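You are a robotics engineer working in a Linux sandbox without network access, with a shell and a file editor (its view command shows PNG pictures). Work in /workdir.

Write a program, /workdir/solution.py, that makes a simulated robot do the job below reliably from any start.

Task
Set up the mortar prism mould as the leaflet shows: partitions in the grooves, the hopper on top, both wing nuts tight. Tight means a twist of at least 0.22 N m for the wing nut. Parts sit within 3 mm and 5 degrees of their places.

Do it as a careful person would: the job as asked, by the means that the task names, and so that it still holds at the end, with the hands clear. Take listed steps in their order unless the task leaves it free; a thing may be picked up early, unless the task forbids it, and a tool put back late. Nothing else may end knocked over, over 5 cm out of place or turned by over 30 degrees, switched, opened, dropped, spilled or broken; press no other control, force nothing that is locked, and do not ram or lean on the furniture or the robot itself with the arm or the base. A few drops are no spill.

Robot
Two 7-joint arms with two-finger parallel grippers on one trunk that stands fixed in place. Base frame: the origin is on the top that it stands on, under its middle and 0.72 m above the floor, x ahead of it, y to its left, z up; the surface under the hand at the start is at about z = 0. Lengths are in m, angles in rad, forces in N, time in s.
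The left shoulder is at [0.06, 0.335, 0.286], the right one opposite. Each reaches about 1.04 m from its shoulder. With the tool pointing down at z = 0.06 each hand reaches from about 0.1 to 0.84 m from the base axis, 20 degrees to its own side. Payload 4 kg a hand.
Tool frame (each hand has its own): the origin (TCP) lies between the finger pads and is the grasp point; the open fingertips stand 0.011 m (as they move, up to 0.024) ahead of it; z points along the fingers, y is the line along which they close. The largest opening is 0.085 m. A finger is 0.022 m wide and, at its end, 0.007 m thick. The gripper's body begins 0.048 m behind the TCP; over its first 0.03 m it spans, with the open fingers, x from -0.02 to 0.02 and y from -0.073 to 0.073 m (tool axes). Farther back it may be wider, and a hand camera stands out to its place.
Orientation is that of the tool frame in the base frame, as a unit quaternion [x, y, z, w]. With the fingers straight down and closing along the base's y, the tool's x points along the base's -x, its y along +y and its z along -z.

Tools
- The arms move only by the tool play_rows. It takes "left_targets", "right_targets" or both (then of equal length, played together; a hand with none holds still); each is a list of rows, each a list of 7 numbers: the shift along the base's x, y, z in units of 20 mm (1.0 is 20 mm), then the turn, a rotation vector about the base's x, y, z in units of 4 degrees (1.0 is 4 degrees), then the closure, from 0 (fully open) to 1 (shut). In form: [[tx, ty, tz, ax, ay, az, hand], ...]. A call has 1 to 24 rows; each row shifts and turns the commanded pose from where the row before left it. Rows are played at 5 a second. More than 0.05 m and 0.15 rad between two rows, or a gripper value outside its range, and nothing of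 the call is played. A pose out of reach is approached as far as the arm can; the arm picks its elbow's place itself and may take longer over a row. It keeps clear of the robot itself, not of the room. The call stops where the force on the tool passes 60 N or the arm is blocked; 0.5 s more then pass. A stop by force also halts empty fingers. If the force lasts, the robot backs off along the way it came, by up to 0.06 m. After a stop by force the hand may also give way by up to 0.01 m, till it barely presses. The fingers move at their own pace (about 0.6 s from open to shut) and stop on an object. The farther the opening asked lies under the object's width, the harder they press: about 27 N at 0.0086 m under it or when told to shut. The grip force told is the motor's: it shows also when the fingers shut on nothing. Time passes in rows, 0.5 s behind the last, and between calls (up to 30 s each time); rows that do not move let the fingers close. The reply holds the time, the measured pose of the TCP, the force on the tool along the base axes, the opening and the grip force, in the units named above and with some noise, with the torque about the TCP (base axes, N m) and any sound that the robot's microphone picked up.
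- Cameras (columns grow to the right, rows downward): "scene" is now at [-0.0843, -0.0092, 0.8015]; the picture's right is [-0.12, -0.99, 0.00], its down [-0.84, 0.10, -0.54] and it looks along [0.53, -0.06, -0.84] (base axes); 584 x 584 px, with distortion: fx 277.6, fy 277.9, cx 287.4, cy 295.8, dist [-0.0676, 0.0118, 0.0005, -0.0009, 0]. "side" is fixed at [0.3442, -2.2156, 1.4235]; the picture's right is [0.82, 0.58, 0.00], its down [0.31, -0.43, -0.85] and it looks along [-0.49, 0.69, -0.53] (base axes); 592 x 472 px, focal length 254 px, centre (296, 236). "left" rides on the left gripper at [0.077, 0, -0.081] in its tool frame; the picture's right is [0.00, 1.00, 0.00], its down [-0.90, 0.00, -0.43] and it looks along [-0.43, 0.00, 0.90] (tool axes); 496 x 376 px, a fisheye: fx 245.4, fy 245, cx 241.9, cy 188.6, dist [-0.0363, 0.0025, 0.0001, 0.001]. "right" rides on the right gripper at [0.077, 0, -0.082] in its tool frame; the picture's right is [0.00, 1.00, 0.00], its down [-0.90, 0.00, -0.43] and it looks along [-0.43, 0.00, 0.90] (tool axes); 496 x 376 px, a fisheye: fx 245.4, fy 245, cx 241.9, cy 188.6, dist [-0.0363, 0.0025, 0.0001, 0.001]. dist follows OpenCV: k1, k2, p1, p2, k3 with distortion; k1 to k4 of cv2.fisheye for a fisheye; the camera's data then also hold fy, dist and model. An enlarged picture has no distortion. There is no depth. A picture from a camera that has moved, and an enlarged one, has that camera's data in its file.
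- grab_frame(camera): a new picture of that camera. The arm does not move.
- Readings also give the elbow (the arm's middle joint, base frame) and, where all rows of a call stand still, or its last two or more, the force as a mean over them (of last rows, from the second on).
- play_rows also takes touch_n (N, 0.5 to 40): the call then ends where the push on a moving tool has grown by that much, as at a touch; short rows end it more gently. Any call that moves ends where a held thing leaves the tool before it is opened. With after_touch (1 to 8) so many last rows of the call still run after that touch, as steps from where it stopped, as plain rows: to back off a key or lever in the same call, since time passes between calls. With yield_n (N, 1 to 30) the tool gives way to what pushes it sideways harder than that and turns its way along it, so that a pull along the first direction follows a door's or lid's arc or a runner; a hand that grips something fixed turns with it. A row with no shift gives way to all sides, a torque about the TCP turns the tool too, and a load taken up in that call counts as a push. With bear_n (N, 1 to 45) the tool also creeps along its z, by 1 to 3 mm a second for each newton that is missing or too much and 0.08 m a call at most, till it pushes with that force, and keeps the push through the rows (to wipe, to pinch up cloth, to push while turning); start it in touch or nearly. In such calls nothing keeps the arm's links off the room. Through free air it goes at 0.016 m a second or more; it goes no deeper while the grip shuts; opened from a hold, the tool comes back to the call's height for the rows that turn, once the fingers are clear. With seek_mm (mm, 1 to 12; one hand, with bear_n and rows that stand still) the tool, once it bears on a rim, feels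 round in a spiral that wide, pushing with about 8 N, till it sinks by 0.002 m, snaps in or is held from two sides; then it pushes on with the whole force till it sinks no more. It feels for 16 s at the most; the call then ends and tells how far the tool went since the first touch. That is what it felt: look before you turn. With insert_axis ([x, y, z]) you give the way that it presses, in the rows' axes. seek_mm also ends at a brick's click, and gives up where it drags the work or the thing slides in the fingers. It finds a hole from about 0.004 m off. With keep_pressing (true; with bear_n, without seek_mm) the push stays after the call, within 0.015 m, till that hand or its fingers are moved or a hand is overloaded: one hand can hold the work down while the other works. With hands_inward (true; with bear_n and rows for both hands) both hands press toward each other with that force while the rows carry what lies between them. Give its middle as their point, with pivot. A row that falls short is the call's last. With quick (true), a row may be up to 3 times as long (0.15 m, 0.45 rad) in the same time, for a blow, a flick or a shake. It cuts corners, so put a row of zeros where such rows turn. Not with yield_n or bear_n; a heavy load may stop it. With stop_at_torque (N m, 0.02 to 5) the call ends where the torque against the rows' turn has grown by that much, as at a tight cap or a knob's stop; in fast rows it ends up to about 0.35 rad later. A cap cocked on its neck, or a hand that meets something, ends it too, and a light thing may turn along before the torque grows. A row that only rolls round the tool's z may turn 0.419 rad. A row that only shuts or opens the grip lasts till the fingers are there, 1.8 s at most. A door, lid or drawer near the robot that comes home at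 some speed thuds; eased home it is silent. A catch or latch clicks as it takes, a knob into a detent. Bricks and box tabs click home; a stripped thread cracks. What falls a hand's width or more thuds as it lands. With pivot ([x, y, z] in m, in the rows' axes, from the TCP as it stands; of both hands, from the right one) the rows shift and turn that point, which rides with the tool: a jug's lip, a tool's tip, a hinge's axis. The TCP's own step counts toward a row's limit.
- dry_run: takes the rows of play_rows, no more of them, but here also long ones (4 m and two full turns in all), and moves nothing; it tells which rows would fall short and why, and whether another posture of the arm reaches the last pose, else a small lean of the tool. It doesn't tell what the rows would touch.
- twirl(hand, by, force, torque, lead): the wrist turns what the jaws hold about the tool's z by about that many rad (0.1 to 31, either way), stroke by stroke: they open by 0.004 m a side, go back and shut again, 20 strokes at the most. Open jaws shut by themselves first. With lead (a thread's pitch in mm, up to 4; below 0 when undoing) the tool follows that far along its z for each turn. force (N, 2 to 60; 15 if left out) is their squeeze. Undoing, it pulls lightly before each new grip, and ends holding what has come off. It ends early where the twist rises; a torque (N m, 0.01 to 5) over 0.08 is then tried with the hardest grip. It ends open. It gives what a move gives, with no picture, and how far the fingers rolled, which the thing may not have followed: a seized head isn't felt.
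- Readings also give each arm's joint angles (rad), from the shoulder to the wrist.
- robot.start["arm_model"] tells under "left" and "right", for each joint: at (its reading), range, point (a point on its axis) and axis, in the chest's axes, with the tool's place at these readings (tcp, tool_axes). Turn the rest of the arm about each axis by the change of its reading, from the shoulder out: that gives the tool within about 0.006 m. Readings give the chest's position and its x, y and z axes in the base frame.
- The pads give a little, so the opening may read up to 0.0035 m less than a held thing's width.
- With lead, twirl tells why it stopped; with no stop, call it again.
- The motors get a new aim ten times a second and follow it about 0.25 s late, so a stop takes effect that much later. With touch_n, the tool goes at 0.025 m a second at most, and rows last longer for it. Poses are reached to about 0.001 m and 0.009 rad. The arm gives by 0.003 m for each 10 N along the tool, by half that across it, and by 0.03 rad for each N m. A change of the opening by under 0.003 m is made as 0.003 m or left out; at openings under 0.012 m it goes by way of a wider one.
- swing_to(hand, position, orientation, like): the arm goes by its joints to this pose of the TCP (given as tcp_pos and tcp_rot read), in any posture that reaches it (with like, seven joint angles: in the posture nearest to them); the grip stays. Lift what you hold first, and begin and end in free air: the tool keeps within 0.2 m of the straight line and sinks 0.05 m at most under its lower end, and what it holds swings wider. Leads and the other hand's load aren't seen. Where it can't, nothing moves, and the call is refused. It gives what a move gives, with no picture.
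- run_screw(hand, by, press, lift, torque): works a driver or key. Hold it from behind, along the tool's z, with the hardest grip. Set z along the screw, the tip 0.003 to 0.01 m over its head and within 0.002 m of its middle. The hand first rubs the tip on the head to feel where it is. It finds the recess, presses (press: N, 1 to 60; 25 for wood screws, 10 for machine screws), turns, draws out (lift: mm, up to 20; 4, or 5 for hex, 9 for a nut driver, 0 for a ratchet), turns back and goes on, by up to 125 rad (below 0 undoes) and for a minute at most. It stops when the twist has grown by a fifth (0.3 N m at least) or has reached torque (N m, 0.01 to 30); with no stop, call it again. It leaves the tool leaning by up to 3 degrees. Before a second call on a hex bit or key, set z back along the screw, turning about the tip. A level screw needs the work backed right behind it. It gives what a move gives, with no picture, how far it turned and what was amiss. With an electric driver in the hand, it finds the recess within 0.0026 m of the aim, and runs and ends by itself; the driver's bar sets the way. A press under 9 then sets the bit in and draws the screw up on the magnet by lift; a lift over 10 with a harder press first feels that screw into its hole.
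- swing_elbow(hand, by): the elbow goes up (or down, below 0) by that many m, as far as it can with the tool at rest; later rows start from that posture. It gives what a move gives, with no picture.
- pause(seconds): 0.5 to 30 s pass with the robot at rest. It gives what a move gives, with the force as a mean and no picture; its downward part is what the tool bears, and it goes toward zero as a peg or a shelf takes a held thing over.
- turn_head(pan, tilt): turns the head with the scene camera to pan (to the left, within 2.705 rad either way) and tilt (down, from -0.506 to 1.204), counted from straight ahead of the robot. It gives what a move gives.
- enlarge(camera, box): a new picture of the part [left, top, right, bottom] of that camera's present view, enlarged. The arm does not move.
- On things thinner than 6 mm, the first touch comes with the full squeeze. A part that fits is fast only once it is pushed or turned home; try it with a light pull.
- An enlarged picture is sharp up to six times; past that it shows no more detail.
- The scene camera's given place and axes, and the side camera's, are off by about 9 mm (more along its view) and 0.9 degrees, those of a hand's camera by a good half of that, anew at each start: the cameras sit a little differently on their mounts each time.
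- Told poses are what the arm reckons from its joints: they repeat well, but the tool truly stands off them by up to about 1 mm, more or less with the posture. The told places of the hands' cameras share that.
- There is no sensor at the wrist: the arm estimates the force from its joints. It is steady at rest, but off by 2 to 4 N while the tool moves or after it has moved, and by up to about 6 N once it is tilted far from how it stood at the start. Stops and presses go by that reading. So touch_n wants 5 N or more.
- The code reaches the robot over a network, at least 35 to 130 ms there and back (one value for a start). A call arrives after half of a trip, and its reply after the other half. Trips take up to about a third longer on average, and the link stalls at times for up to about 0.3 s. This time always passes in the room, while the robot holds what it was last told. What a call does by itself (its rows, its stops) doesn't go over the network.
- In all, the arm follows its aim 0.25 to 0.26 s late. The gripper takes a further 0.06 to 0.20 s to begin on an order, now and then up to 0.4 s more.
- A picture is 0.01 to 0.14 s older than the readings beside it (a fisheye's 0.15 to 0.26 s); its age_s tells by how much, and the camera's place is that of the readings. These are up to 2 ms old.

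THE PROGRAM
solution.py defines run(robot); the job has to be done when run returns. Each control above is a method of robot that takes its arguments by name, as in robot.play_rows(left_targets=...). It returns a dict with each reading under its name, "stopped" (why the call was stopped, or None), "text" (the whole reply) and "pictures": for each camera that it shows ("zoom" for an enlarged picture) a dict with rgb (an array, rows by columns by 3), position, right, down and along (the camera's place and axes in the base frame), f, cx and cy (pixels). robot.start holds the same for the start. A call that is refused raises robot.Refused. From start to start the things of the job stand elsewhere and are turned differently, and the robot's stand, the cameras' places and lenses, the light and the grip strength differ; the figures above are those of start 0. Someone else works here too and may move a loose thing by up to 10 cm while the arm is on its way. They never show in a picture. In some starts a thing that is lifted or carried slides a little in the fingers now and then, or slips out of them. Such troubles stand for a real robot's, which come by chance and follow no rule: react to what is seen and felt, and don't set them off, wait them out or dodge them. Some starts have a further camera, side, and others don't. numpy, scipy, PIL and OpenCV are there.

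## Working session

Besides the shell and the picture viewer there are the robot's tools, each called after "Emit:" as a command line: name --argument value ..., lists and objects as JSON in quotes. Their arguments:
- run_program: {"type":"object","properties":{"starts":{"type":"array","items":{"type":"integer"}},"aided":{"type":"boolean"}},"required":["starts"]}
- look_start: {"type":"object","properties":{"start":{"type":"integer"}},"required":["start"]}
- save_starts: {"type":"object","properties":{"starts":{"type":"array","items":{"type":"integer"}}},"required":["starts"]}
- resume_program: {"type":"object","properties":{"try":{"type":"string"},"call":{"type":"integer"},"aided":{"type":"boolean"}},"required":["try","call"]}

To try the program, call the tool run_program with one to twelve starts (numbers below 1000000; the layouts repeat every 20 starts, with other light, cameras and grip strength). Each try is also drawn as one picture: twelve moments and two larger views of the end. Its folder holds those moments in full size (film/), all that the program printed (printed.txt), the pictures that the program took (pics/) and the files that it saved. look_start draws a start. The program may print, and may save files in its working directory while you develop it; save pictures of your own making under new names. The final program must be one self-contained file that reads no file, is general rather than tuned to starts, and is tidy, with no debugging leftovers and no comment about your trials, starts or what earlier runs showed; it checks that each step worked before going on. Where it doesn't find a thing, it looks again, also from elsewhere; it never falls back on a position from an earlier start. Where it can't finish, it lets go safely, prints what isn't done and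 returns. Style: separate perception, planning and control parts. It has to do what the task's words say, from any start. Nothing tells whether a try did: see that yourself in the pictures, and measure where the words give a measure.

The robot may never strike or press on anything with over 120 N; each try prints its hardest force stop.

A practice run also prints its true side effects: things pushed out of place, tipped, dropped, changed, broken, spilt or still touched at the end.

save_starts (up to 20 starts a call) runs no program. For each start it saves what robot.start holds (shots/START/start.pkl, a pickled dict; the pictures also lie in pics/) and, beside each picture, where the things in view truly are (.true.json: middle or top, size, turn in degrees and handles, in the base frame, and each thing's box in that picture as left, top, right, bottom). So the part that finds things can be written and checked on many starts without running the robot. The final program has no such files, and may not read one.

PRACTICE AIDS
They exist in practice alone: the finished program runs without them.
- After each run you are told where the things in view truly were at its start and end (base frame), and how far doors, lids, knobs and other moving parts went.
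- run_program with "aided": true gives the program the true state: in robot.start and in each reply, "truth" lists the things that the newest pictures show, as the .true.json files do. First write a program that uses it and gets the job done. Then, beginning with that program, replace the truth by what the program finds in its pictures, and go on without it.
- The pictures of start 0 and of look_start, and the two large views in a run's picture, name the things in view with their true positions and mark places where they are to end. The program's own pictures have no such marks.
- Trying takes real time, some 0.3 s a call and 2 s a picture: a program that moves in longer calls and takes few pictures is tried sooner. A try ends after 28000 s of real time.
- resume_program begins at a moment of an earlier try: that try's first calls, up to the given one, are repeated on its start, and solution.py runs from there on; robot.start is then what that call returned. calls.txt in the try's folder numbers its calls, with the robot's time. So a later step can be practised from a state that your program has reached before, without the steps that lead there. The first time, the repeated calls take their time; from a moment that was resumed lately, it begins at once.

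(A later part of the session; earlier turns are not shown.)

```bash
cd /workdir/dev; cat src/r_scene.py src/s_plan.py
```

```text
# ======================================================================
# Planning: the scene, the leaflet's steps, and ways to hold each part
# ======================================================================

BENCH = box(-1, 2, -2, 2, -1, 0)
HALF_TURN = turn(Z, np.pi)


class Slot:
    """A part's place in the base plate's frame. From `depth` above it the part can touch the mould."""

    def __init__(self, kind, seat, depth):
        self.kind, self.seat, self.depth, self.thing = kind, seat, depth, None


def leaflet_steps():
    plates, rim = BASE_TOP + PLATE_HEIGHT / 2, BASE_TOP + PLATE_HEIGHT
    ears = rim + EAR_THICKNESS
    return [[Slot(END_PLATE, turn(Z, yaw) @ shift(0, -PIN_Y, plates), PIN_TOP - BASE_TOP) for yaw in (0, np.pi)],
            [Slot(PARTITION, flat_pose(x, 0, plates, np.pi / 2), PLATE_HEIGHT) for x in GROOVES],
            [Slot(HOPPER, flat_pose(0, 0, rim, np.pi / 2), STUD_TOP - rim)],
            [Slot(SLEEVE, shift(0, y, ears + SLEEVE_HEIGHT / 2), STUD_TOP - ears) for y in (-STUD_Y, STUD_Y)],
            [Slot(NUT, shift(0, y, STUD_TOP - 4 * MM), 4 * MM) for y in (-STUD_Y, STUD_Y)]]


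class Scene:
    """What is known of the room, the base plate, the loose parts and those set in their slots."""

    def __init__(self):
        self.room, self.base, self.things = Solids(), None, []
        self.steps = leaflet_steps()
        self.spots, self.elbow_room = np.empty((0, 3)), np.empty(0)

    @property
    def slots(self):
        return [slot for step in self.steps for slot in step]

    def vacant(self, kind):
        return [slot for slot in self.slots if slot.kind is kind and not slot.thing]

    def assembled(self):
        return [self.base] + [slot.thing for slot in self.slots if slot.thing]

    def wanted(self):
        return {kind: len(self.vacant(kind)) for kind in PARTS}

    def fixed(self):
        return self.room + union(thing.solids for thing in self.assembled())

    def obstacles(self, without=None):
        return self.fixed() + union(thing.solids for thing in self.things if thing is not without)

    def mould(self):
        """All that is assembled, as one shape in the base plate's frame."""
        back = inverse(self.base.frame)
        return Group([(thing.kind.shape, back @ thing.pose) for thing in self.assembled()])

    def seat(self, slot):
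        """Where the slot's part has to go. Partitions follow the end plates, which have play on their pins."""
        seat = self.base.frame @ slot.seat
        if slot.kind is PARTITION:
            ends = []
            for plate in (other.thing for other in self.steps[0]):
                grooves = apply(plate.pose, [(x, 0, 0) for x in GROOVES])
                ends.append(grooves[np.linalg.norm(grooves - seat[:3, 3], axis=1).argmin()])
            way = ends[1] - ends[0]
            seat = flat_pose(*np.mean(ends, axis=0)[:2], seat[2, 3], np.arctan2(way[1], way[0]))
        return seat

    def bare_round(self, points):
        """How far the bare bench top reaches round the points, at the least."""
        nearest = np.linalg.norm(self.spots[:, None, :2] - points[::1 + len(points) // 40, :2], axis=2).argmin(axis=0)
        return self.elbow_room[nearest].min()

    def replace(self, thing, other=None):
        self.things = [t for t in self.things if t is not thing] + [other] * bool(other)

    def supposing(self, thing, other):
        """This scene with one loose thing put in another's stead."""
        scene = copy.copy(self)
        scene.replace(thing, other)
        return scene

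    def when_due(self, kind):
        """This scene as it will be when the turn of that kind of part has come."""
        scene = copy.copy(self)
        scene.steps = [[copy.copy(slot) for slot in step] for step in self.steps]
        for slot in itertools.takewhile(lambda slot: slot.kind is not kind, scene.slots):
            slot.thing = slot.thing or standing(slot.kind, scene.seat(slot))
            scene.things = [thing for thing in scene.things if thing.kind is not slot.kind]
        return scene


def standing(kind, part):
    """The thing for an upright part at that pose."""
    rest = kind.rests[0]
    frame = part @ inverse(rest.lay)
    return Thing(kind, rest, frame, 1.0, frame[2, 3] - rest.height)


def symmetries(kind, flips=False):
    """The turns that leave a part looking the same; with `flips`, also those that stand it on its head."""
    count = {END_PLATE: 1, SLEEVE: 12}.get(kind, 2)
    turns = [turn(Z, 2 * np.pi * i / count) for i in range(count)]
    return turns + [S @ turn(Y, np.pi) for S in turns if flips and kind in (SLEEVE, PARTITION)]


class Grip:
    """A way to hold a part. `contact` is the middle of the pads' touch, with the tool's axes, in the part's frame.

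    The pads cover the length `bite` of the part, and `width` of it lies between them.
    """

    def __init__(self, contact, bite, width, cost=0.0, rolls=(0,)):
        self.contact, self.bite, self.width, self.cost, self.rolls = contact, bite, width, cost, rolls
        self.tool = self.rolled(0)

    def rolled(self, roll):
        """The tool's pose; with a roll about the part's x, the closing jaws tip the part to suit them."""
        centre = pose(self.contact[:3, 3])
        tip = shift(0, 0, self.bite / 2 - tip_ahead(self.width))
        return centre @ turn(X, roll) @ inverse(centre) @ self.contact @ tip


def from_above(x, top, bite, width, pitch, cost, rolls=(0,)):
    contact = shift(x, 0, top - bite / 2 * np.cos(pitch)) @ DOWN @ turn(Y, pitch)
    return Grip(contact, bite, width, cost + abs(pitch) / (30 * DEG), rolls)


def grips_for(kind):
    """The grips in which a part can be set into the mould."""
    pitches = np.array([0, -12, 12, -25, 25, -35, 35]) * DEG
    if kind is HOPPER:
        return [from_above(0, HOPPER_HEIGHT, 0.018, 0.056, pitch, 0) for pitch in pitches[:5]]
    if kind is SLEEVE:
        return [from_above(0, SLEEVE_HEIGHT / 2, bite, 2 * SLEEVE_RADIUS, pitch, 200 * (0.016 - bite))
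                for bite in (0.016, 0.010) for pitch in (*pitches, -50 * DEG, 50 * DEG)]
    if kind is NUT:
        return [from_above(0, HUB_HEIGHT, 0.010, 2 * HUB_RADIUS, 0, 0)]
    rolls = np.array([0, -10, 10, -18, 18, -26, 26, -34, 34, -42, 42]) * DEG
    grips = [from_above(x, PLATE_HEIGHT / 2, bite, 2 * kind.shape.half[1], pitch, 120 * (abs(x) + 0.02 - bite), rolls)
             for x in ((0, -0.012, 0.012) if kind is PARTITION else (0,))
             for bite in (0.020, 0.014) for pitch in pitches]
    turned = [Grip(HALF_TURN @ grip.contact, grip.bite, grip.width, grip.cost, rolls) for grip in grips]
    return grips + turned * (kind is END_PLATE)


def hub_end_grips():
    """Grips for a nut on its side: on the end faces of its hub, above the thin wings."""
    axis, grips = shift(0, 0, HUB_HEIGHT / 2) @ turn(X, np.pi / 2), []
    bite, rolls = 4 * MM, np.array([0, -8, 8, -16, 16]) * DEG
    for pitch in (0, -10, 10):
        contact = axis @ turn(Y, pitch * DEG) @ shift(0, 0, bite / 2 - HUB_RADIUS)
        grips += [Grip(contact @ side, bite, HUB_HEIGHT, abs(pitch) / 20, rolls) for side in (np.eye(4), HALF_TURN)]
    return grips


# ======================================================================
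# Planning: picking and placing
# ======================================================================

APPROACH = 0.065
AMPLE_GAP, LEAST_GAP = 5 * MM, 1.5 * MM
CLUTTER_HEIGHT = 0.035
TIPPING_TILT, TIPPING_OPENING = 36 * DEG, HUB_HEIGHT + 5 * MM


def backed(tool, by=APPROACH):
    return tool @ shift(0, 0, -by)


def lifted(T, by=APPROACH):
    return moved(T, by * Z)


class Stance:
    """A tool pose at which to close or open the jaws, the opening that leaves the most room, and the way out."""

    def __init__(self, tool, opening, way, cost=0.0):
        self.tool, self.opening, self.way, self.cost = tool, opening, way, cost


def find_stance(solids, part, grip, roll, way):
    """The stance for a grip on a part at that pose, reached along `way`; None if the hand has no room."""
    tool = part @ grip.rolled(roll)
    shut = gripper_spheres(grip.width)
    if tool[2, 2] > -0.6 or (carried(shut, [tool])[0, :, 2] - shut.radii).min() < 1.2 * MM:
        return None
    least = body_gap(solids, shut, [tool]).min()
    if least < LEAST_GAP:
        return None
    poses = [way(tool, by) for by in (0, 0.012, 0.03, APPROACH)]
    width, options = grip.width * np.cos(roll) + grip.bite * abs(np.sin(roll)), []
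    for play in (0.008, 0.005, 0.0035, 0.0025):
        opening = round(width + 2 * play, 3)
        gap = body_gap(solids, gripper_spheres(opening), poses).min()
        options.append((min(gap, least, 0.8 * play, AMPLE_GAP), opening))
        if gap > 0.8 * play:
            break
    gap, opening = max(options)
    return Stance(tool, opening, way, 3 * abs(roll) + 4 * (1 - gap / AMPLE_GAP)) if gap >= LEAST_GAP else None


class Transfer:
    """One arm takes a thing in a grip, and sets it into a slot or lays it down as `result`."""

    def __init__(self, arm, thing, grip, pick, place, cost):
        self.arm, self.thing, self.grip, self.pick, self.place, self.cost = arm, thing, grip, pick, place, cost
        self.slot, self.result = None, None


def cheapest(plans):
    return min((plan for plan in plans if plan), key=lambda plan: plan.cost, default=None)


class Planner:
    """Plans the next move of a part, for any of the given arms."""

    def __init__(self, scene, arms):
        self.scene, self.arms = scene, arms

    def able(self, arm, thing, poses):
        """Whether the arm can lead its tool through the poses while the other arm is parked."""
        solids = BENCH + self.scene.obstacles(thing)
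        router = Router(arm.kinematics, solids, arm.other.parked_body, gripper_spheres(0.03))
        return len(router.postures(poses[0], poses[1:])) > 0

    def near(self, place, without):
        solids = self.scene.obstacles(without)
        return solids.only(solids.gaps(place[None])[:, 0] < 0.3)

    @staticmethod
    def picks(solids, thing, grip):
        for S in symmetries(thing.kind, flips=True):
            for roll in grip.rolls:
                stance = find_stance(solids, thing.pose @ S, grip, roll, backed)
                if stance:
                    yield stance
                    if stance.cost < 3 * abs(roll) + 0.5:
                        break

    @staticmethod
    def strain(arm, pick, place):
        """The cost of reaching far, and of turning the wrist far or near to its limit."""
        shoulder = arm.kinematics.shoulder
        rolls = [wrap(yaw_of(T) - np.arctan2(*(T[:2, 3] - shoulder[:2])[::-1])) for T in (pick, place)]
        reach = sum(np.linalg.norm(T[:2, 3] - shoulder[:2]) for T in (pick, place))
        at_hand = distance(backed(pick), arm.pose) < 0.03 and angle_between(pick, arm.pose) < 0.2
        return 2 * reach + 0.15 * abs(rolls[0] - rolls[1]) + 0.1 * sum(np.abs(rolls)) - 0.5 * at_hand

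    def placing(self, solids, goal, grip):
        """The stance for setting a part down at the goal, or None.

        A nut that is held by its hub's ends is stood on its rim, so near upright that it rights itself when let go.
        """
        out = -grip.tool[:3, 2]
        if abs(out[2]) > 0.1:
            return find_stance(solids, goal, grip, 0, lifted)
        rim = pose(-HUB_RADIUS * out)
        tool = goal @ rim @ turn(np.cross(out, Z), TIPPING_TILT) @ inverse(rim) @ grip.tool
        hand, poses = gripper_spheres(TIPPING_OPENING), [tool, backed(tool, 0.02), backed(tool), lifted(tool, 0.02)]
        centres = apply(tool, hand.centres)
        low = centres[centres[:, 2] - hand.radii < CLUTTER_HEIGHT]
        if body_gap(solids, hand, poses).min() < AMPLE_GAP or self.scene.bare_round(low) < 0.015:
            return None
        return Stance(tool, TIPPING_OPENING, backed)

    def transfer(self, thing, grips, goals, depth=0.0, turns=0.0):
        """The cheapest way to bring a thing to one of the goals and to turn it there, or None."""
        at_pick, at_place = self.near(thing.place, thing), self.near(goals[0][:3, 3], thing)

        @functools.cache
        def can_pick(arm, pick):
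            return self.able(arm, thing, [backed(pick.tool), pick.tool, lifted(pick.tool)])

        @functools.cache
        def can_place(arm, place):
            turning = [place.tool @ turn(Z, turns * share) for share in (0.5, 1) if turns]
            return self.able(arm, thing, [lifted(place.tool, APPROACH + depth), place.tool, *turning, place.way(place.tool)])

        best = None
        for grip in sorted(grips, key=lambda grip: grip.cost):
            if best and best.cost < grip.cost + 1.2:
                break
            places = [place for place in (self.placing(at_place, goal, grip) for goal in goals) if place]
            plans = [Transfer(arm, thing, grip, pick, place,
                              grip.cost + pick.cost + place.cost + self.strain(arm, pick.tool, place.tool))
                     for pick in (self.picks(at_pick, thing, grip) if places else ())
                     for place in places for arm in self.arms]
            plans = sorted((plan for plan in plans if not best or plan.cost < best.cost), key=lambda plan: plan.cost)
            best = next((p for p in plans if can_pick(p.arm, p.pick) and can_place(p.arm, p.place)), best)
        return best

    def into_slot(self, thing):
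        """The transfer of a thing into a vacant slot, or None."""
        kind, plans = thing.kind, []
        if thing.rest.name != "upright" and kind is not SLEEVE:
            return None
        for slot in self.scene.vacant(kind)[:1 if kind is PARTITION else 2]:
            turns = [turn(Z, yaw) for yaw in np.arange(8) * np.pi / 4] if kind is NUT else symmetries(kind)
            goals = [self.scene.seat(slot) @ S for S in turns]
            plans.append(self.transfer(thing, grips_for(kind), goals, slot.depth, 1.1 * np.pi * (kind is NUT)))
            if plans[-1]:
                plans[-1].slot = slot
        return cheapest(plans)

    @staticmethod
    def carrying(thing):
        """The grips in which a thing can be carried to a resting place."""
        return hub_end_grips() if thing.kind is NUT and thing.rest.name != "upright" else grips_for(thing.kind)

    def graspable(self, thing, worst=np.inf):
        solids = self.near(thing.place, thing)
        return any(pick.cost + grip.cost < worst and self.able(arm, thing, [backed(pick.tool), pick.tool])
                   for grip in self.carrying(thing) for pick in self.picks(solids, thing, grip) for arm in self.arms)

    def resting_places(self, thing):
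        """The thing as it could stand on the bare bench or base plate, handy places first."""
        scene, solids, rest = self.scene, self.scene.obstacles(thing), thing.kind.rests[0]
        seats = np.array([scene.seat(slot)[:3, 3] for slot in scene.vacant(thing.kind)[:1] if thing.kind is not PARTITION]
                         or [scene.base.place])
        spots, room = scene.spots[scene.elbow_room > 0.045], scene.elbow_room[scene.elbow_room > 0.045]
        way = np.linalg.norm(spots - seats[0], axis=1) + 0.5 * np.linalg.norm(spots - thing.place, axis=1)
        spots = spots[np.argsort(way + 3 * np.maximum(0.2 - spots[:, 0], 0) - 4 * np.minimum(room, 0.08))]
        tried = []
        for spot in [scene.base.place] * (thing.kind is END_PLATE) + list(spots):
            if not within_reach(spot) or any(np.linalg.norm(spot - other) < 0.04 for other in tried):
                continue
            tried.append(spot)
            ground = ground_at(scene.base, spot)
            standing_out = solids.only(solids.corners()[..., 2].max(axis=1) > ground + MM)
            for yaw in yaw_of(thing.frame) + np.array([0, 1, -1, 2, -2, 3, -3, 4]) * np.pi / 4:
                there = Thing(thing.kind, rest, flat_pose(*spot[:2], ground + rest.lowest, yaw), 1.0, ground)
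                if standing_out.gaps(there.points).min() > 0.025 and (ground or scene.bare_round(there.points) > 0.025):
                    yield there
            if len(tried) > 60:
                return

    def staging(self, thing, helpers):
        """A transfer to a resting place from which the helpers can set the thing into its slot, or None."""
        turns = symmetries(thing.kind) if thing.kind is SLEEVE else [np.eye(4)]
        for there in self.resting_places(thing) if self.graspable(thing) else ():
            plan = self.transfer(thing, self.carrying(thing), [there.pose @ S for S in turns])
            if plan and Planner(self.scene.supposing(thing, there).when_due(thing.kind), helpers).into_slot(there):
                plan.result = there
                return plan
        return None

    def next_move(self, things, helpers):
        """A move for one of the things: straight into a slot if possible, else to a resting place."""
        return (cheapest(self.into_slot(thing) for thing in things)
                or next(filter(None, (self.staging(thing, helpers) for thing in things)), None))
```

```bash
cd /workdir/dev; cat src/a_geom.py src/c_gripper.py src/d_parts.py; grep -n "def \|^class " src/b_solids.py
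```

```text
import copy
import functools
import heapq
import itertools

import cv2
import numpy as np
from scipy import ndimage
from scipy.optimize import least_squares
from scipy.spatial.transform import Rotation

# ======================================================================
# Geometry: poses are 4 x 4 matrices, lengths in m, angles in rad
# ======================================================================

MM = 0.001
DEG = np.pi / 180
X, Y, Z = np.eye(3)


def unit(v):
    v = np.asarray(v, float)
    return v / np.maximum(np.linalg.norm(v, axis=-1, keepdims=True), 1e-12)


def wrap(angle, period=2 * np.pi):
    return (angle + period / 2) % period - period / 2


def pose(position=(0, 0, 0), rotation=None):
    T = np.eye(4)
    T[:3, 3] = position
    if rotation is not None:
        T[:3, :3] = rotation
    return T


def shift(x=0.0, y=0.0, z=0.0):
    return pose((x, y, z))


def turn(axis, angle):
    return pose(rotation=Rotation.from_rotvec(unit(axis) * angle).as_matrix())


def flat_pose(x, y, z, yaw):
    return shift(x, y, z) @ turn(Z, yaw)


def small_motion(six):
    """The pose for a shift and a rotation vector."""
    return pose(six[:3], Rotation.from_rotvec(six[3:6]).as_matrix())


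def inverse(T):
    return pose(-T[:3, :3].T @ T[:3, 3], T[:3, :3].T)


def apply(T, points):
    return np.asarray(points, float) @ T[:3, :3].T + T[:3, 3]


def moved(T, by):
    """T shifted along the base axes."""
    return pose(by) @ T


def rotation_between(A, B):
    """The rotation vector, in base axes, that turns pose A into pose B."""
    return Rotation.from_matrix(B[:3, :3] @ A[:3, :3].T).as_rotvec()


def distance(A, B):
    return float(np.linalg.norm(A[:3, 3] - B[:3, 3]))


def angle_between(A, B):
    return float(np.linalg.norm(rotation_between(A, B)))


def blend(A, B, share):
    R = Rotation.from_rotvec(share * rotation_between(A, B)).as_matrix() @ A[:3, :3]
    return pose(A[:3, 3] + share * (B[:3, 3] - A[:3, 3]), R)


def yaw_of(T):
    return float(np.arctan2(T[1, 0], T[0, 0]))


def tilt_of(T):
    """The angle between the pose's z and the vertical."""
    return float(np.arccos(np.clip(T[2, 2], -1, 1)))


# The tool pointing down, with its camera on the side of the base's +x.
DOWN = turn(X, np.pi)


# ======================================================================
# The gripper, in its tool frame
# ======================================================================

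FULL_OPENING = 0.085
PAD_LENGTH, PAD_HALF_WIDTH, PAD_THICKNESS = 0.0375, 0.011, 0.0075


def finger_joints(opening):
    """(y, z) of the joints of one finger's linkage: inner, pad, outer, elbow and drive."""
    inner, drive = np.array([0.0132, -0.0775]), np.array([0.0306, -0.0835])
    lean = np.arcsin((opening / 2 + PAD_THICKNESS - inner[0]) / 0.0575)
    pad = inner + 0.0575 * np.array([np.sin(lean), np.cos(lean)])
    swing = 0.570 - lean
    elbow = drive + 0.0318 * np.array([np.cos(swing), np.sin(swing)])
    return inner, pad, pad + (0.018, -0.0065), elbow, drive


def tip_ahead(opening):
    """How far the fingertips stand ahead of the TCP."""
    return finger_joints(opening)[1][1] + 0.0445


def gripper_solids(opening):
    """The fingers and the palm, as they hide things from the hand's camera."""
    inner, pad, outer, elbow, drive = finger_joints(opening)
    tip, near = tip_ahead(opening), opening / 2

    def link(a, b, half_width):
        length = np.linalg.norm(b - a) / 2 + 0.007
        slope = turn(X, np.arctan2(b[1] - a[1], b[0] - a[0]))
        return box(-half_width, half_width, -length, length, -0.007, 0.007).at(shift(0, *(a + b) / 2) @ slope)

    finger = union([box(-PAD_HALF_WIDTH, PAD_HALF_WIDTH, near, near + PAD_THICKNESS, tip - PAD_LENGTH, tip),
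                    box(-0.011, 0.011, near, near + 0.014, pad[1], tip - 0.015),
                    link(inner, pad, 0.0195), link(pad, outer, 0.0135),
                    link(outer, elbow, 0.0135), link(elbow, drive, 0.0135)])
    return finger + finger.at(turn(Z, np.pi)) + box(-0.0375, 0.0375, -0.043, 0.043, -0.14, -0.066)


class Spheres:
    """A moving body as a cloud of spheres, for clearance checks."""

    def __init__(self, centres=(), radii=()):
        self.centres = np.array(centres, float).reshape(-1, 3)
        self.radii = np.zeros(len(self.centres)) + radii

    def __add__(self, other):
        return Spheres(np.vstack([self.centres, other.centres]), np.concatenate([self.radii, other.radii]))

    def at(self, T):
        return Spheres(apply(T, self.centres), self.radii)


def lattice(xs, ys, zs):
    return np.array(list(itertools.product(xs, ys, zs)))


@functools.lru_cache(maxsize=256)
def gripper_spheres(opening):
    """The whole hand: fingers, palm and camera."""
    inner, pad, outer, elbow, drive = finger_joints(opening)
    tip, near, r = tip_ahead(opening), opening / 2, PAD_THICKNESS / 2

    def link(a, b, half_width, n):
        xs = np.linspace(0.007 - half_width, half_width - 0.007, 2 + (half_width > 0.015))
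        return Spheres([(x, y, z) for y, z in np.linspace(a, b, n) for x in xs], 0.0072)

    finger = (Spheres(lattice(np.linspace(-0.0075, 0.0075, 4), [near + r], tip - np.linspace(r, 0.034, 6)), r)
              + Spheres(lattice([-0.011, 0, 0.011], [near, near + PAD_THICKNESS], [tip]), 0.0)
              + link((near + 0.007, tip - 0.022), pad, 0.012, 3) + link(inner, pad, 0.0195, 5)
              + link(outer, elbow, 0.0135, 5) + link(elbow, drive, 0.0135, 3))
    palm = (Spheres(lattice([-0.02, 0.02], [-0.025, 0, 0.025], [-0.083]), 0.02)
            + Spheres(lattice([0], [0], [-0.105, -0.13]), 0.043))
    camera = (Spheres(lattice([0.055, 0.08], [-0.015, 0.015], [-0.095]), 0.02)
              + Spheres(lattice([0.058], [-0.026, 0, 0.026], [-0.153]), 0.026)
              + Spheres(lattice([-0.04], [0], [-0.115]), 0.022))
    return finger + finger.at(turn(Z, np.pi)) + palm + camera


def covering_spheres(solids, step=0.02):
    """Spheres that roughly cover the solids."""
    cover = Spheres()
    for T, half in zip(solids.poses, solids.halves):
        counts = np.ceil(2 * half / step).astype(int)
        ticks = [(np.arange(n) + 0.5) * 2 * h / n - h for h, n in zip(half, counts)]
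        cover += Spheres(apply(T, lattice(*ticks)), np.linalg.norm(half / counts))
    return cover


# ======================================================================
# The parts of the kit
# ======================================================================

BASE_HALF, BASE_TOP = (0.100, 0.145), 0.012
PIN_X, PIN_Y, PIN_TOP = 0.050, 0.087, 0.0263
STUD_Y, STUD_TOP, COLLAR_TOP = 0.128, 0.095, 0.0512
PLATE_HEIGHT = 0.040
LEAFLET_LEAN = 22 * DEG
GROOVES, GROOVE_WIDTH, GROOVE_DEPTH = (-0.075, -0.025, 0.025, 0.075), 0.0114, 0.0036
HOPPER_HEIGHT, EAR_THICKNESS = 0.028, 0.006
SLEEVE_HEIGHT, SLEEVE_RADIUS = 0.026, 0.011
HUB_HEIGHT, HUB_RADIUS, NUT_HEIGHT, NUT_SPAN = 0.013, 0.009, 0.025, 0.042
WING = [(0.009, 0.003), (0.0138, 0.0043), (0.021, 0.015), (0.0205, 0.023), (0.0155, 0.025), (0.009, 0.0135)]


def base_shape():
    """The base plate. Origin: on the table under its middle; the studs lie along y."""
    hx, hy = BASE_HALF
    shape = Shape(box(-hx, hx, -hy, hy, 0, BASE_TOP - 0.5 * MM))
    shape.rectangle(-hx + 0.6 * MM, hx - 0.6 * MM, -hy + 0.6 * MM, hy - 0.6 * MM, BASE_TOP, 5 * MM, 0.4)
    for b in (-1, 1):
        y = b * STUD_Y
        shape.solids += cylinder(0, y, 0.008, 0, COLLAR_TOP) + cylinder(0, y, 0.004, 0, STUD_TOP - MM)
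        shape.circle(0, y, 0.0031, STUD_TOP, 12)
        shape.circle(0, y, 0.008, COLLAR_TOP, 24)
        shape.shaft(0, y, 0.004, COLLAR_TOP, STUD_TOP, 12)
        shape.shaft(0, y, 0.008, BASE_TOP, COLLAR_TOP, 6, 0.5)
        for a in (-1, 1):
            shape.solids += cylinder(a * PIN_X, b * PIN_Y, 0.003, 0, PIN_TOP - 2 * MM)
            shape.circle(a * PIN_X, b * PIN_Y, 0.0017, PIN_TOP, 12)
            shape.circle(a * 0.085, b * 0.130, 0.00335, 0.0145, 16)
            shape.hole(a * 0.085, b * 0.130, 0.0016, 0.0145, 8)
    return shape


def end_plate_shape():
    """An end plate. Origin: its middle; x runs along it, z up, and the grooves face +y."""
    hx, hy, hz = half = np.array([0.180, 0.014, PLATE_HEIGHT]) / 2
    corners = [(-hx, hy), (-hx, -hy), (hx, -hy), (hx, hy)]
    solids = box(-hx, hx, -hy, hy - GROOVE_DEPTH, -hz, hz)
    for x in GROOVES[::-1]:
        a, b = x + GROOVE_WIDTH / 2, x - GROOVE_WIDTH / 2
        solids += box(corners[-1][0], a, 0, hy, -hz, hz)
        corners += [(a, hy), (a, hy - GROOVE_DEPTH), (b, hy - GROOVE_DEPTH), (b, hy)]
    shape = Shape(solids + box(corners[-1][0], -hx, 0, hy, -hz, hz))
    for z in (-hz, hz):
        shape.outline([(x, y, z) for x, y in corners], 2.5 * MM)
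        for x in (-PIN_X, PIN_X):
            shape.hole(x, 0, 0.0034, z, 20)
    for x, y in corners:
        shape.line((x, y, -hz), (x, y, hz), 5 * MM, 0.6)
    shape.half = half
    return shape


def partition_shape():
    """A partition, with bevelled edges. Origin: its middle; x runs along it, z up."""
    half, bevel = np.array([0.166, 0.010, PLATE_HEIGHT]) / 2, MM
    shape = Shape(Solids([np.eye(4)], [half - bevel / 2], [False]))
    for i, a, b in itertools.product(range(3), (-1, 1), (-1, 1)):
        along, u, v = np.roll(np.eye(3), -i, axis=0) * [[1], [a], [b]]
        middle, end = (u + v) * (half - bevel / 2), along * (half - bevel)
        shape.line(middle - end, middle + end, min(end.sum() / 4, 3 * MM), 1.0, unit(u + v), (u - v) * bevel / 2)
    shape.half = half
    return shape


def hopper_shape():
    """The hopper. Origin: the middle of its underside; the ears lie along x."""
    top, ear = HOPPER_HEIGHT, EAR_THICKNESS
    shape = Shape(union(box(a * 0.080, a * 0.086, -0.076, 0.076, 0, top)
                        + box(-0.086, 0.086, a * 0.070, a * 0.076, 0, top)
                        + box(-0.086, 0.086, a * 0.022, a * 0.028, 0, top)
                        + box(a * 0.086, a * 0.142, -0.014, 0.014, 0, ear) for a in (-1, 1)))
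    shape.rectangle(-0.086, 0.086, -0.076, 0.076, top - 0.3 * MM, 5 * MM)
    for y0, y1 in ((-0.070, -0.028), (-0.022, 0.022), (0.028, 0.070)):
        shape.rectangle(0.080, -0.080, y0, y1, top - 0.3 * MM, 5 * MM)
    for a in (-1, 1):
        for b in (-1, 1):
            shape.line((a * 0.086, b * 0.0138, ear), (a * 0.142, b * 0.0138, ear))
        shape.line((a * 0.1418, -0.014, ear), (a * 0.1418, 0.014, ear))
        shape.hole(a * STUD_Y, 0, 0.005, ear, 20)
    return shape


def sleeve_shape():
    """A sleeve. Origin: its middle; z is its axis."""
    half = SLEEVE_HEIGHT / 2
    shape = Shape(cylinder(0, 0, SLEEVE_RADIUS, -half, half))
    for z in (-half, half):
        shape.circle(0, 0, SLEEVE_RADIUS - 0.1 * MM, z, 40)
        shape.hole(0, 0, 0.0056, z, 20, 0.5)
    shape.shaft(0, 0, SLEEVE_RADIUS, -half, half, 10)
    return shape


def nut_shape():
    """A wing nut. Origin: the middle of its underside; z is its axis, the wings lie along x."""
    wing = (box(-0.0035, 0.0035, -0.0022, 0.0022, -0.0095, 0.0095).at(shift(0.0145, 0, 0.014) @ turn(Y, 0.54))
            + box(0.016, 0.0205, -0.0022, 0.0022, 0.015, 0.023))
    shape = Shape(cylinder(0, 0, HUB_RADIUS, 0, HUB_HEIGHT) + wing + wing.at(turn(Z, np.pi)))
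    for z in (0, HUB_HEIGHT):
        shape.circle(0, 0, HUB_RADIUS - 0.1 * MM, z, 32)
        shape.hole(0, 0, 0.005, z, 20, 0.7)
    shape.shaft(0, 0, HUB_RADIUS, 0, HUB_HEIGHT, 6)
    for a, y in itertools.product((-1, 1), (-0.0017, 0.0017)):
        for (x0, z0), (x1, z1) in zip(WING, WING[1:]):
            shape.line((a * x0, y, z0), (a * x1, y, z1), 1.5 * MM, 0.7)
    return shape


class Rest:
    """One way in which a part lies on the bench.

    `lay` is the part's pose in a level frame at `height`; the look repeats after the yaw `period`;
    `play` is how far it may be off this way of lying: in height, and in tilt about x and y.
    """

    def __init__(self, name, shape, lay, height, period, play):
        self.name, self.lay, self.height, self.period, self.play = name, lay, height, period, play
        self.shape = Group([(shape, lay)])
        self.lowest = -self.shape.points[:, 2].min()


class Kind:
    """A kind of part: how many there are, its colour, its shape and the ways it can lie."""

    def __init__(self, name, count, colour, shape, rests):
        self.name, self.count, self.colour, self.shape = name, count, colour, shape
        self.rests = [Rest(label, shape, *details) for label, *details in rests]
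        self.spheres = covering_spheres(shape.solids, 0.01)


def plate_kind(name, count, shape, faces):
    """`faces` are the quarter turns that lay the plate on a face that looks different."""
    rests = [("upright", np.eye(4), PLATE_HEIGHT / 2 + 3 * MM, len(faces) * np.pi, (5 * MM, 0.02, 0.002))]
    rests += [("flat", turn(X, face * np.pi / 2), shape.half[1] + MM, np.pi, (4 * MM, 0.08, 0.03)) for face in faces]
    return Kind(name, count, None, shape, rests)


LEVEL = (0.3 * MM, 0.003, 0.003)
ON_SIDE = turn(X, np.pi / 2)
BASE = Kind("base", 1, "red", base_shape(), [("upright", np.eye(4), 0, np.pi, (0.1 * MM, 1e-4, 1e-4))])
END_PLATE = plate_kind("end plate", 2, end_plate_shape(), (1, -1))
PARTITION = plate_kind("partition", 4, partition_shape(), (1,))
HOPPER = Kind("hopper", 1, "green", hopper_shape(), [("upright", np.eye(4), 0, np.pi, (2 * MM, 0.02, 0.01))])
SLEEVE = Kind("sleeve", 2, "black", sleeve_shape(), [
    ("upright", np.eye(4), SLEEVE_HEIGHT / 2, 0, LEVEL), ("lying", ON_SIDE, SLEEVE_RADIUS, np.pi, LEVEL)])
NUT = Kind("wing nut", 2, "gold", nut_shape(), [
    ("upright", shift(0, 0, -0.01), 0.01, np.pi, LEVEL),
    *[("lying", turn(Y, roll) @ ON_SIDE @ shift(0, 0, -0.011), HUB_RADIUS, 2 * np.pi, (0.3 * MM, 0.003, 0.15))
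      for roll in (0, -0.3, 0.3)],
    ("on its wings", turn(X, 2.09) @ shift(0, 0, -0.011), 0.0088, 2 * np.pi, (0.5 * MM, 0.03, 0.01))])
PARTS = (END_PLATE, PARTITION, HOPPER, SLEEVE, NUT)
3:class Solids:
6:    def __init__(self, poses=(), halves=(), rounds=()):
11:    def __add__(self, other):
16:    def __len__(self):
19:    def at(self, T):
22:    def grown(self, by):
25:    def only(self, keep):
28:    def corners(self):
35:    def _local(self, points):
38:    def gaps(self, points):
50:    def hide(self, points, eye):
70:def box(x0, x1, y0, y1, z0, z1):
75:def cylinder(x, y, radius, z0, z1):
79:def union(solids):
83:class Shape:
90:    def __init__(self, solids):
94:    def points(self):
98:    def _rows(points, tangents, outward, weight, spread=0):
102:    def line(self, a, b, step=3 * MM, weight=1.0, outward=0, spread=0):
108:    def outline(self, corners, step=3 * MM, weight=1.0):
113:    def rectangle(self, x0, x1, y0, y1, z, step=3 * MM, weight=1.0):
116:    def circle(self, x, y, radius, z, n=16, weight=1.0, facing=1):
122:    def hole(self, x, y, radius, z, n=16, weight=1.0):
125:    def shaft(self, x, y, radius, z0, z1, n=8, weight=1.0):
129:    def edges(self, eye):
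142:class Group:
145:    def __init__(self, members):
150:    def edges(self, eye):
```

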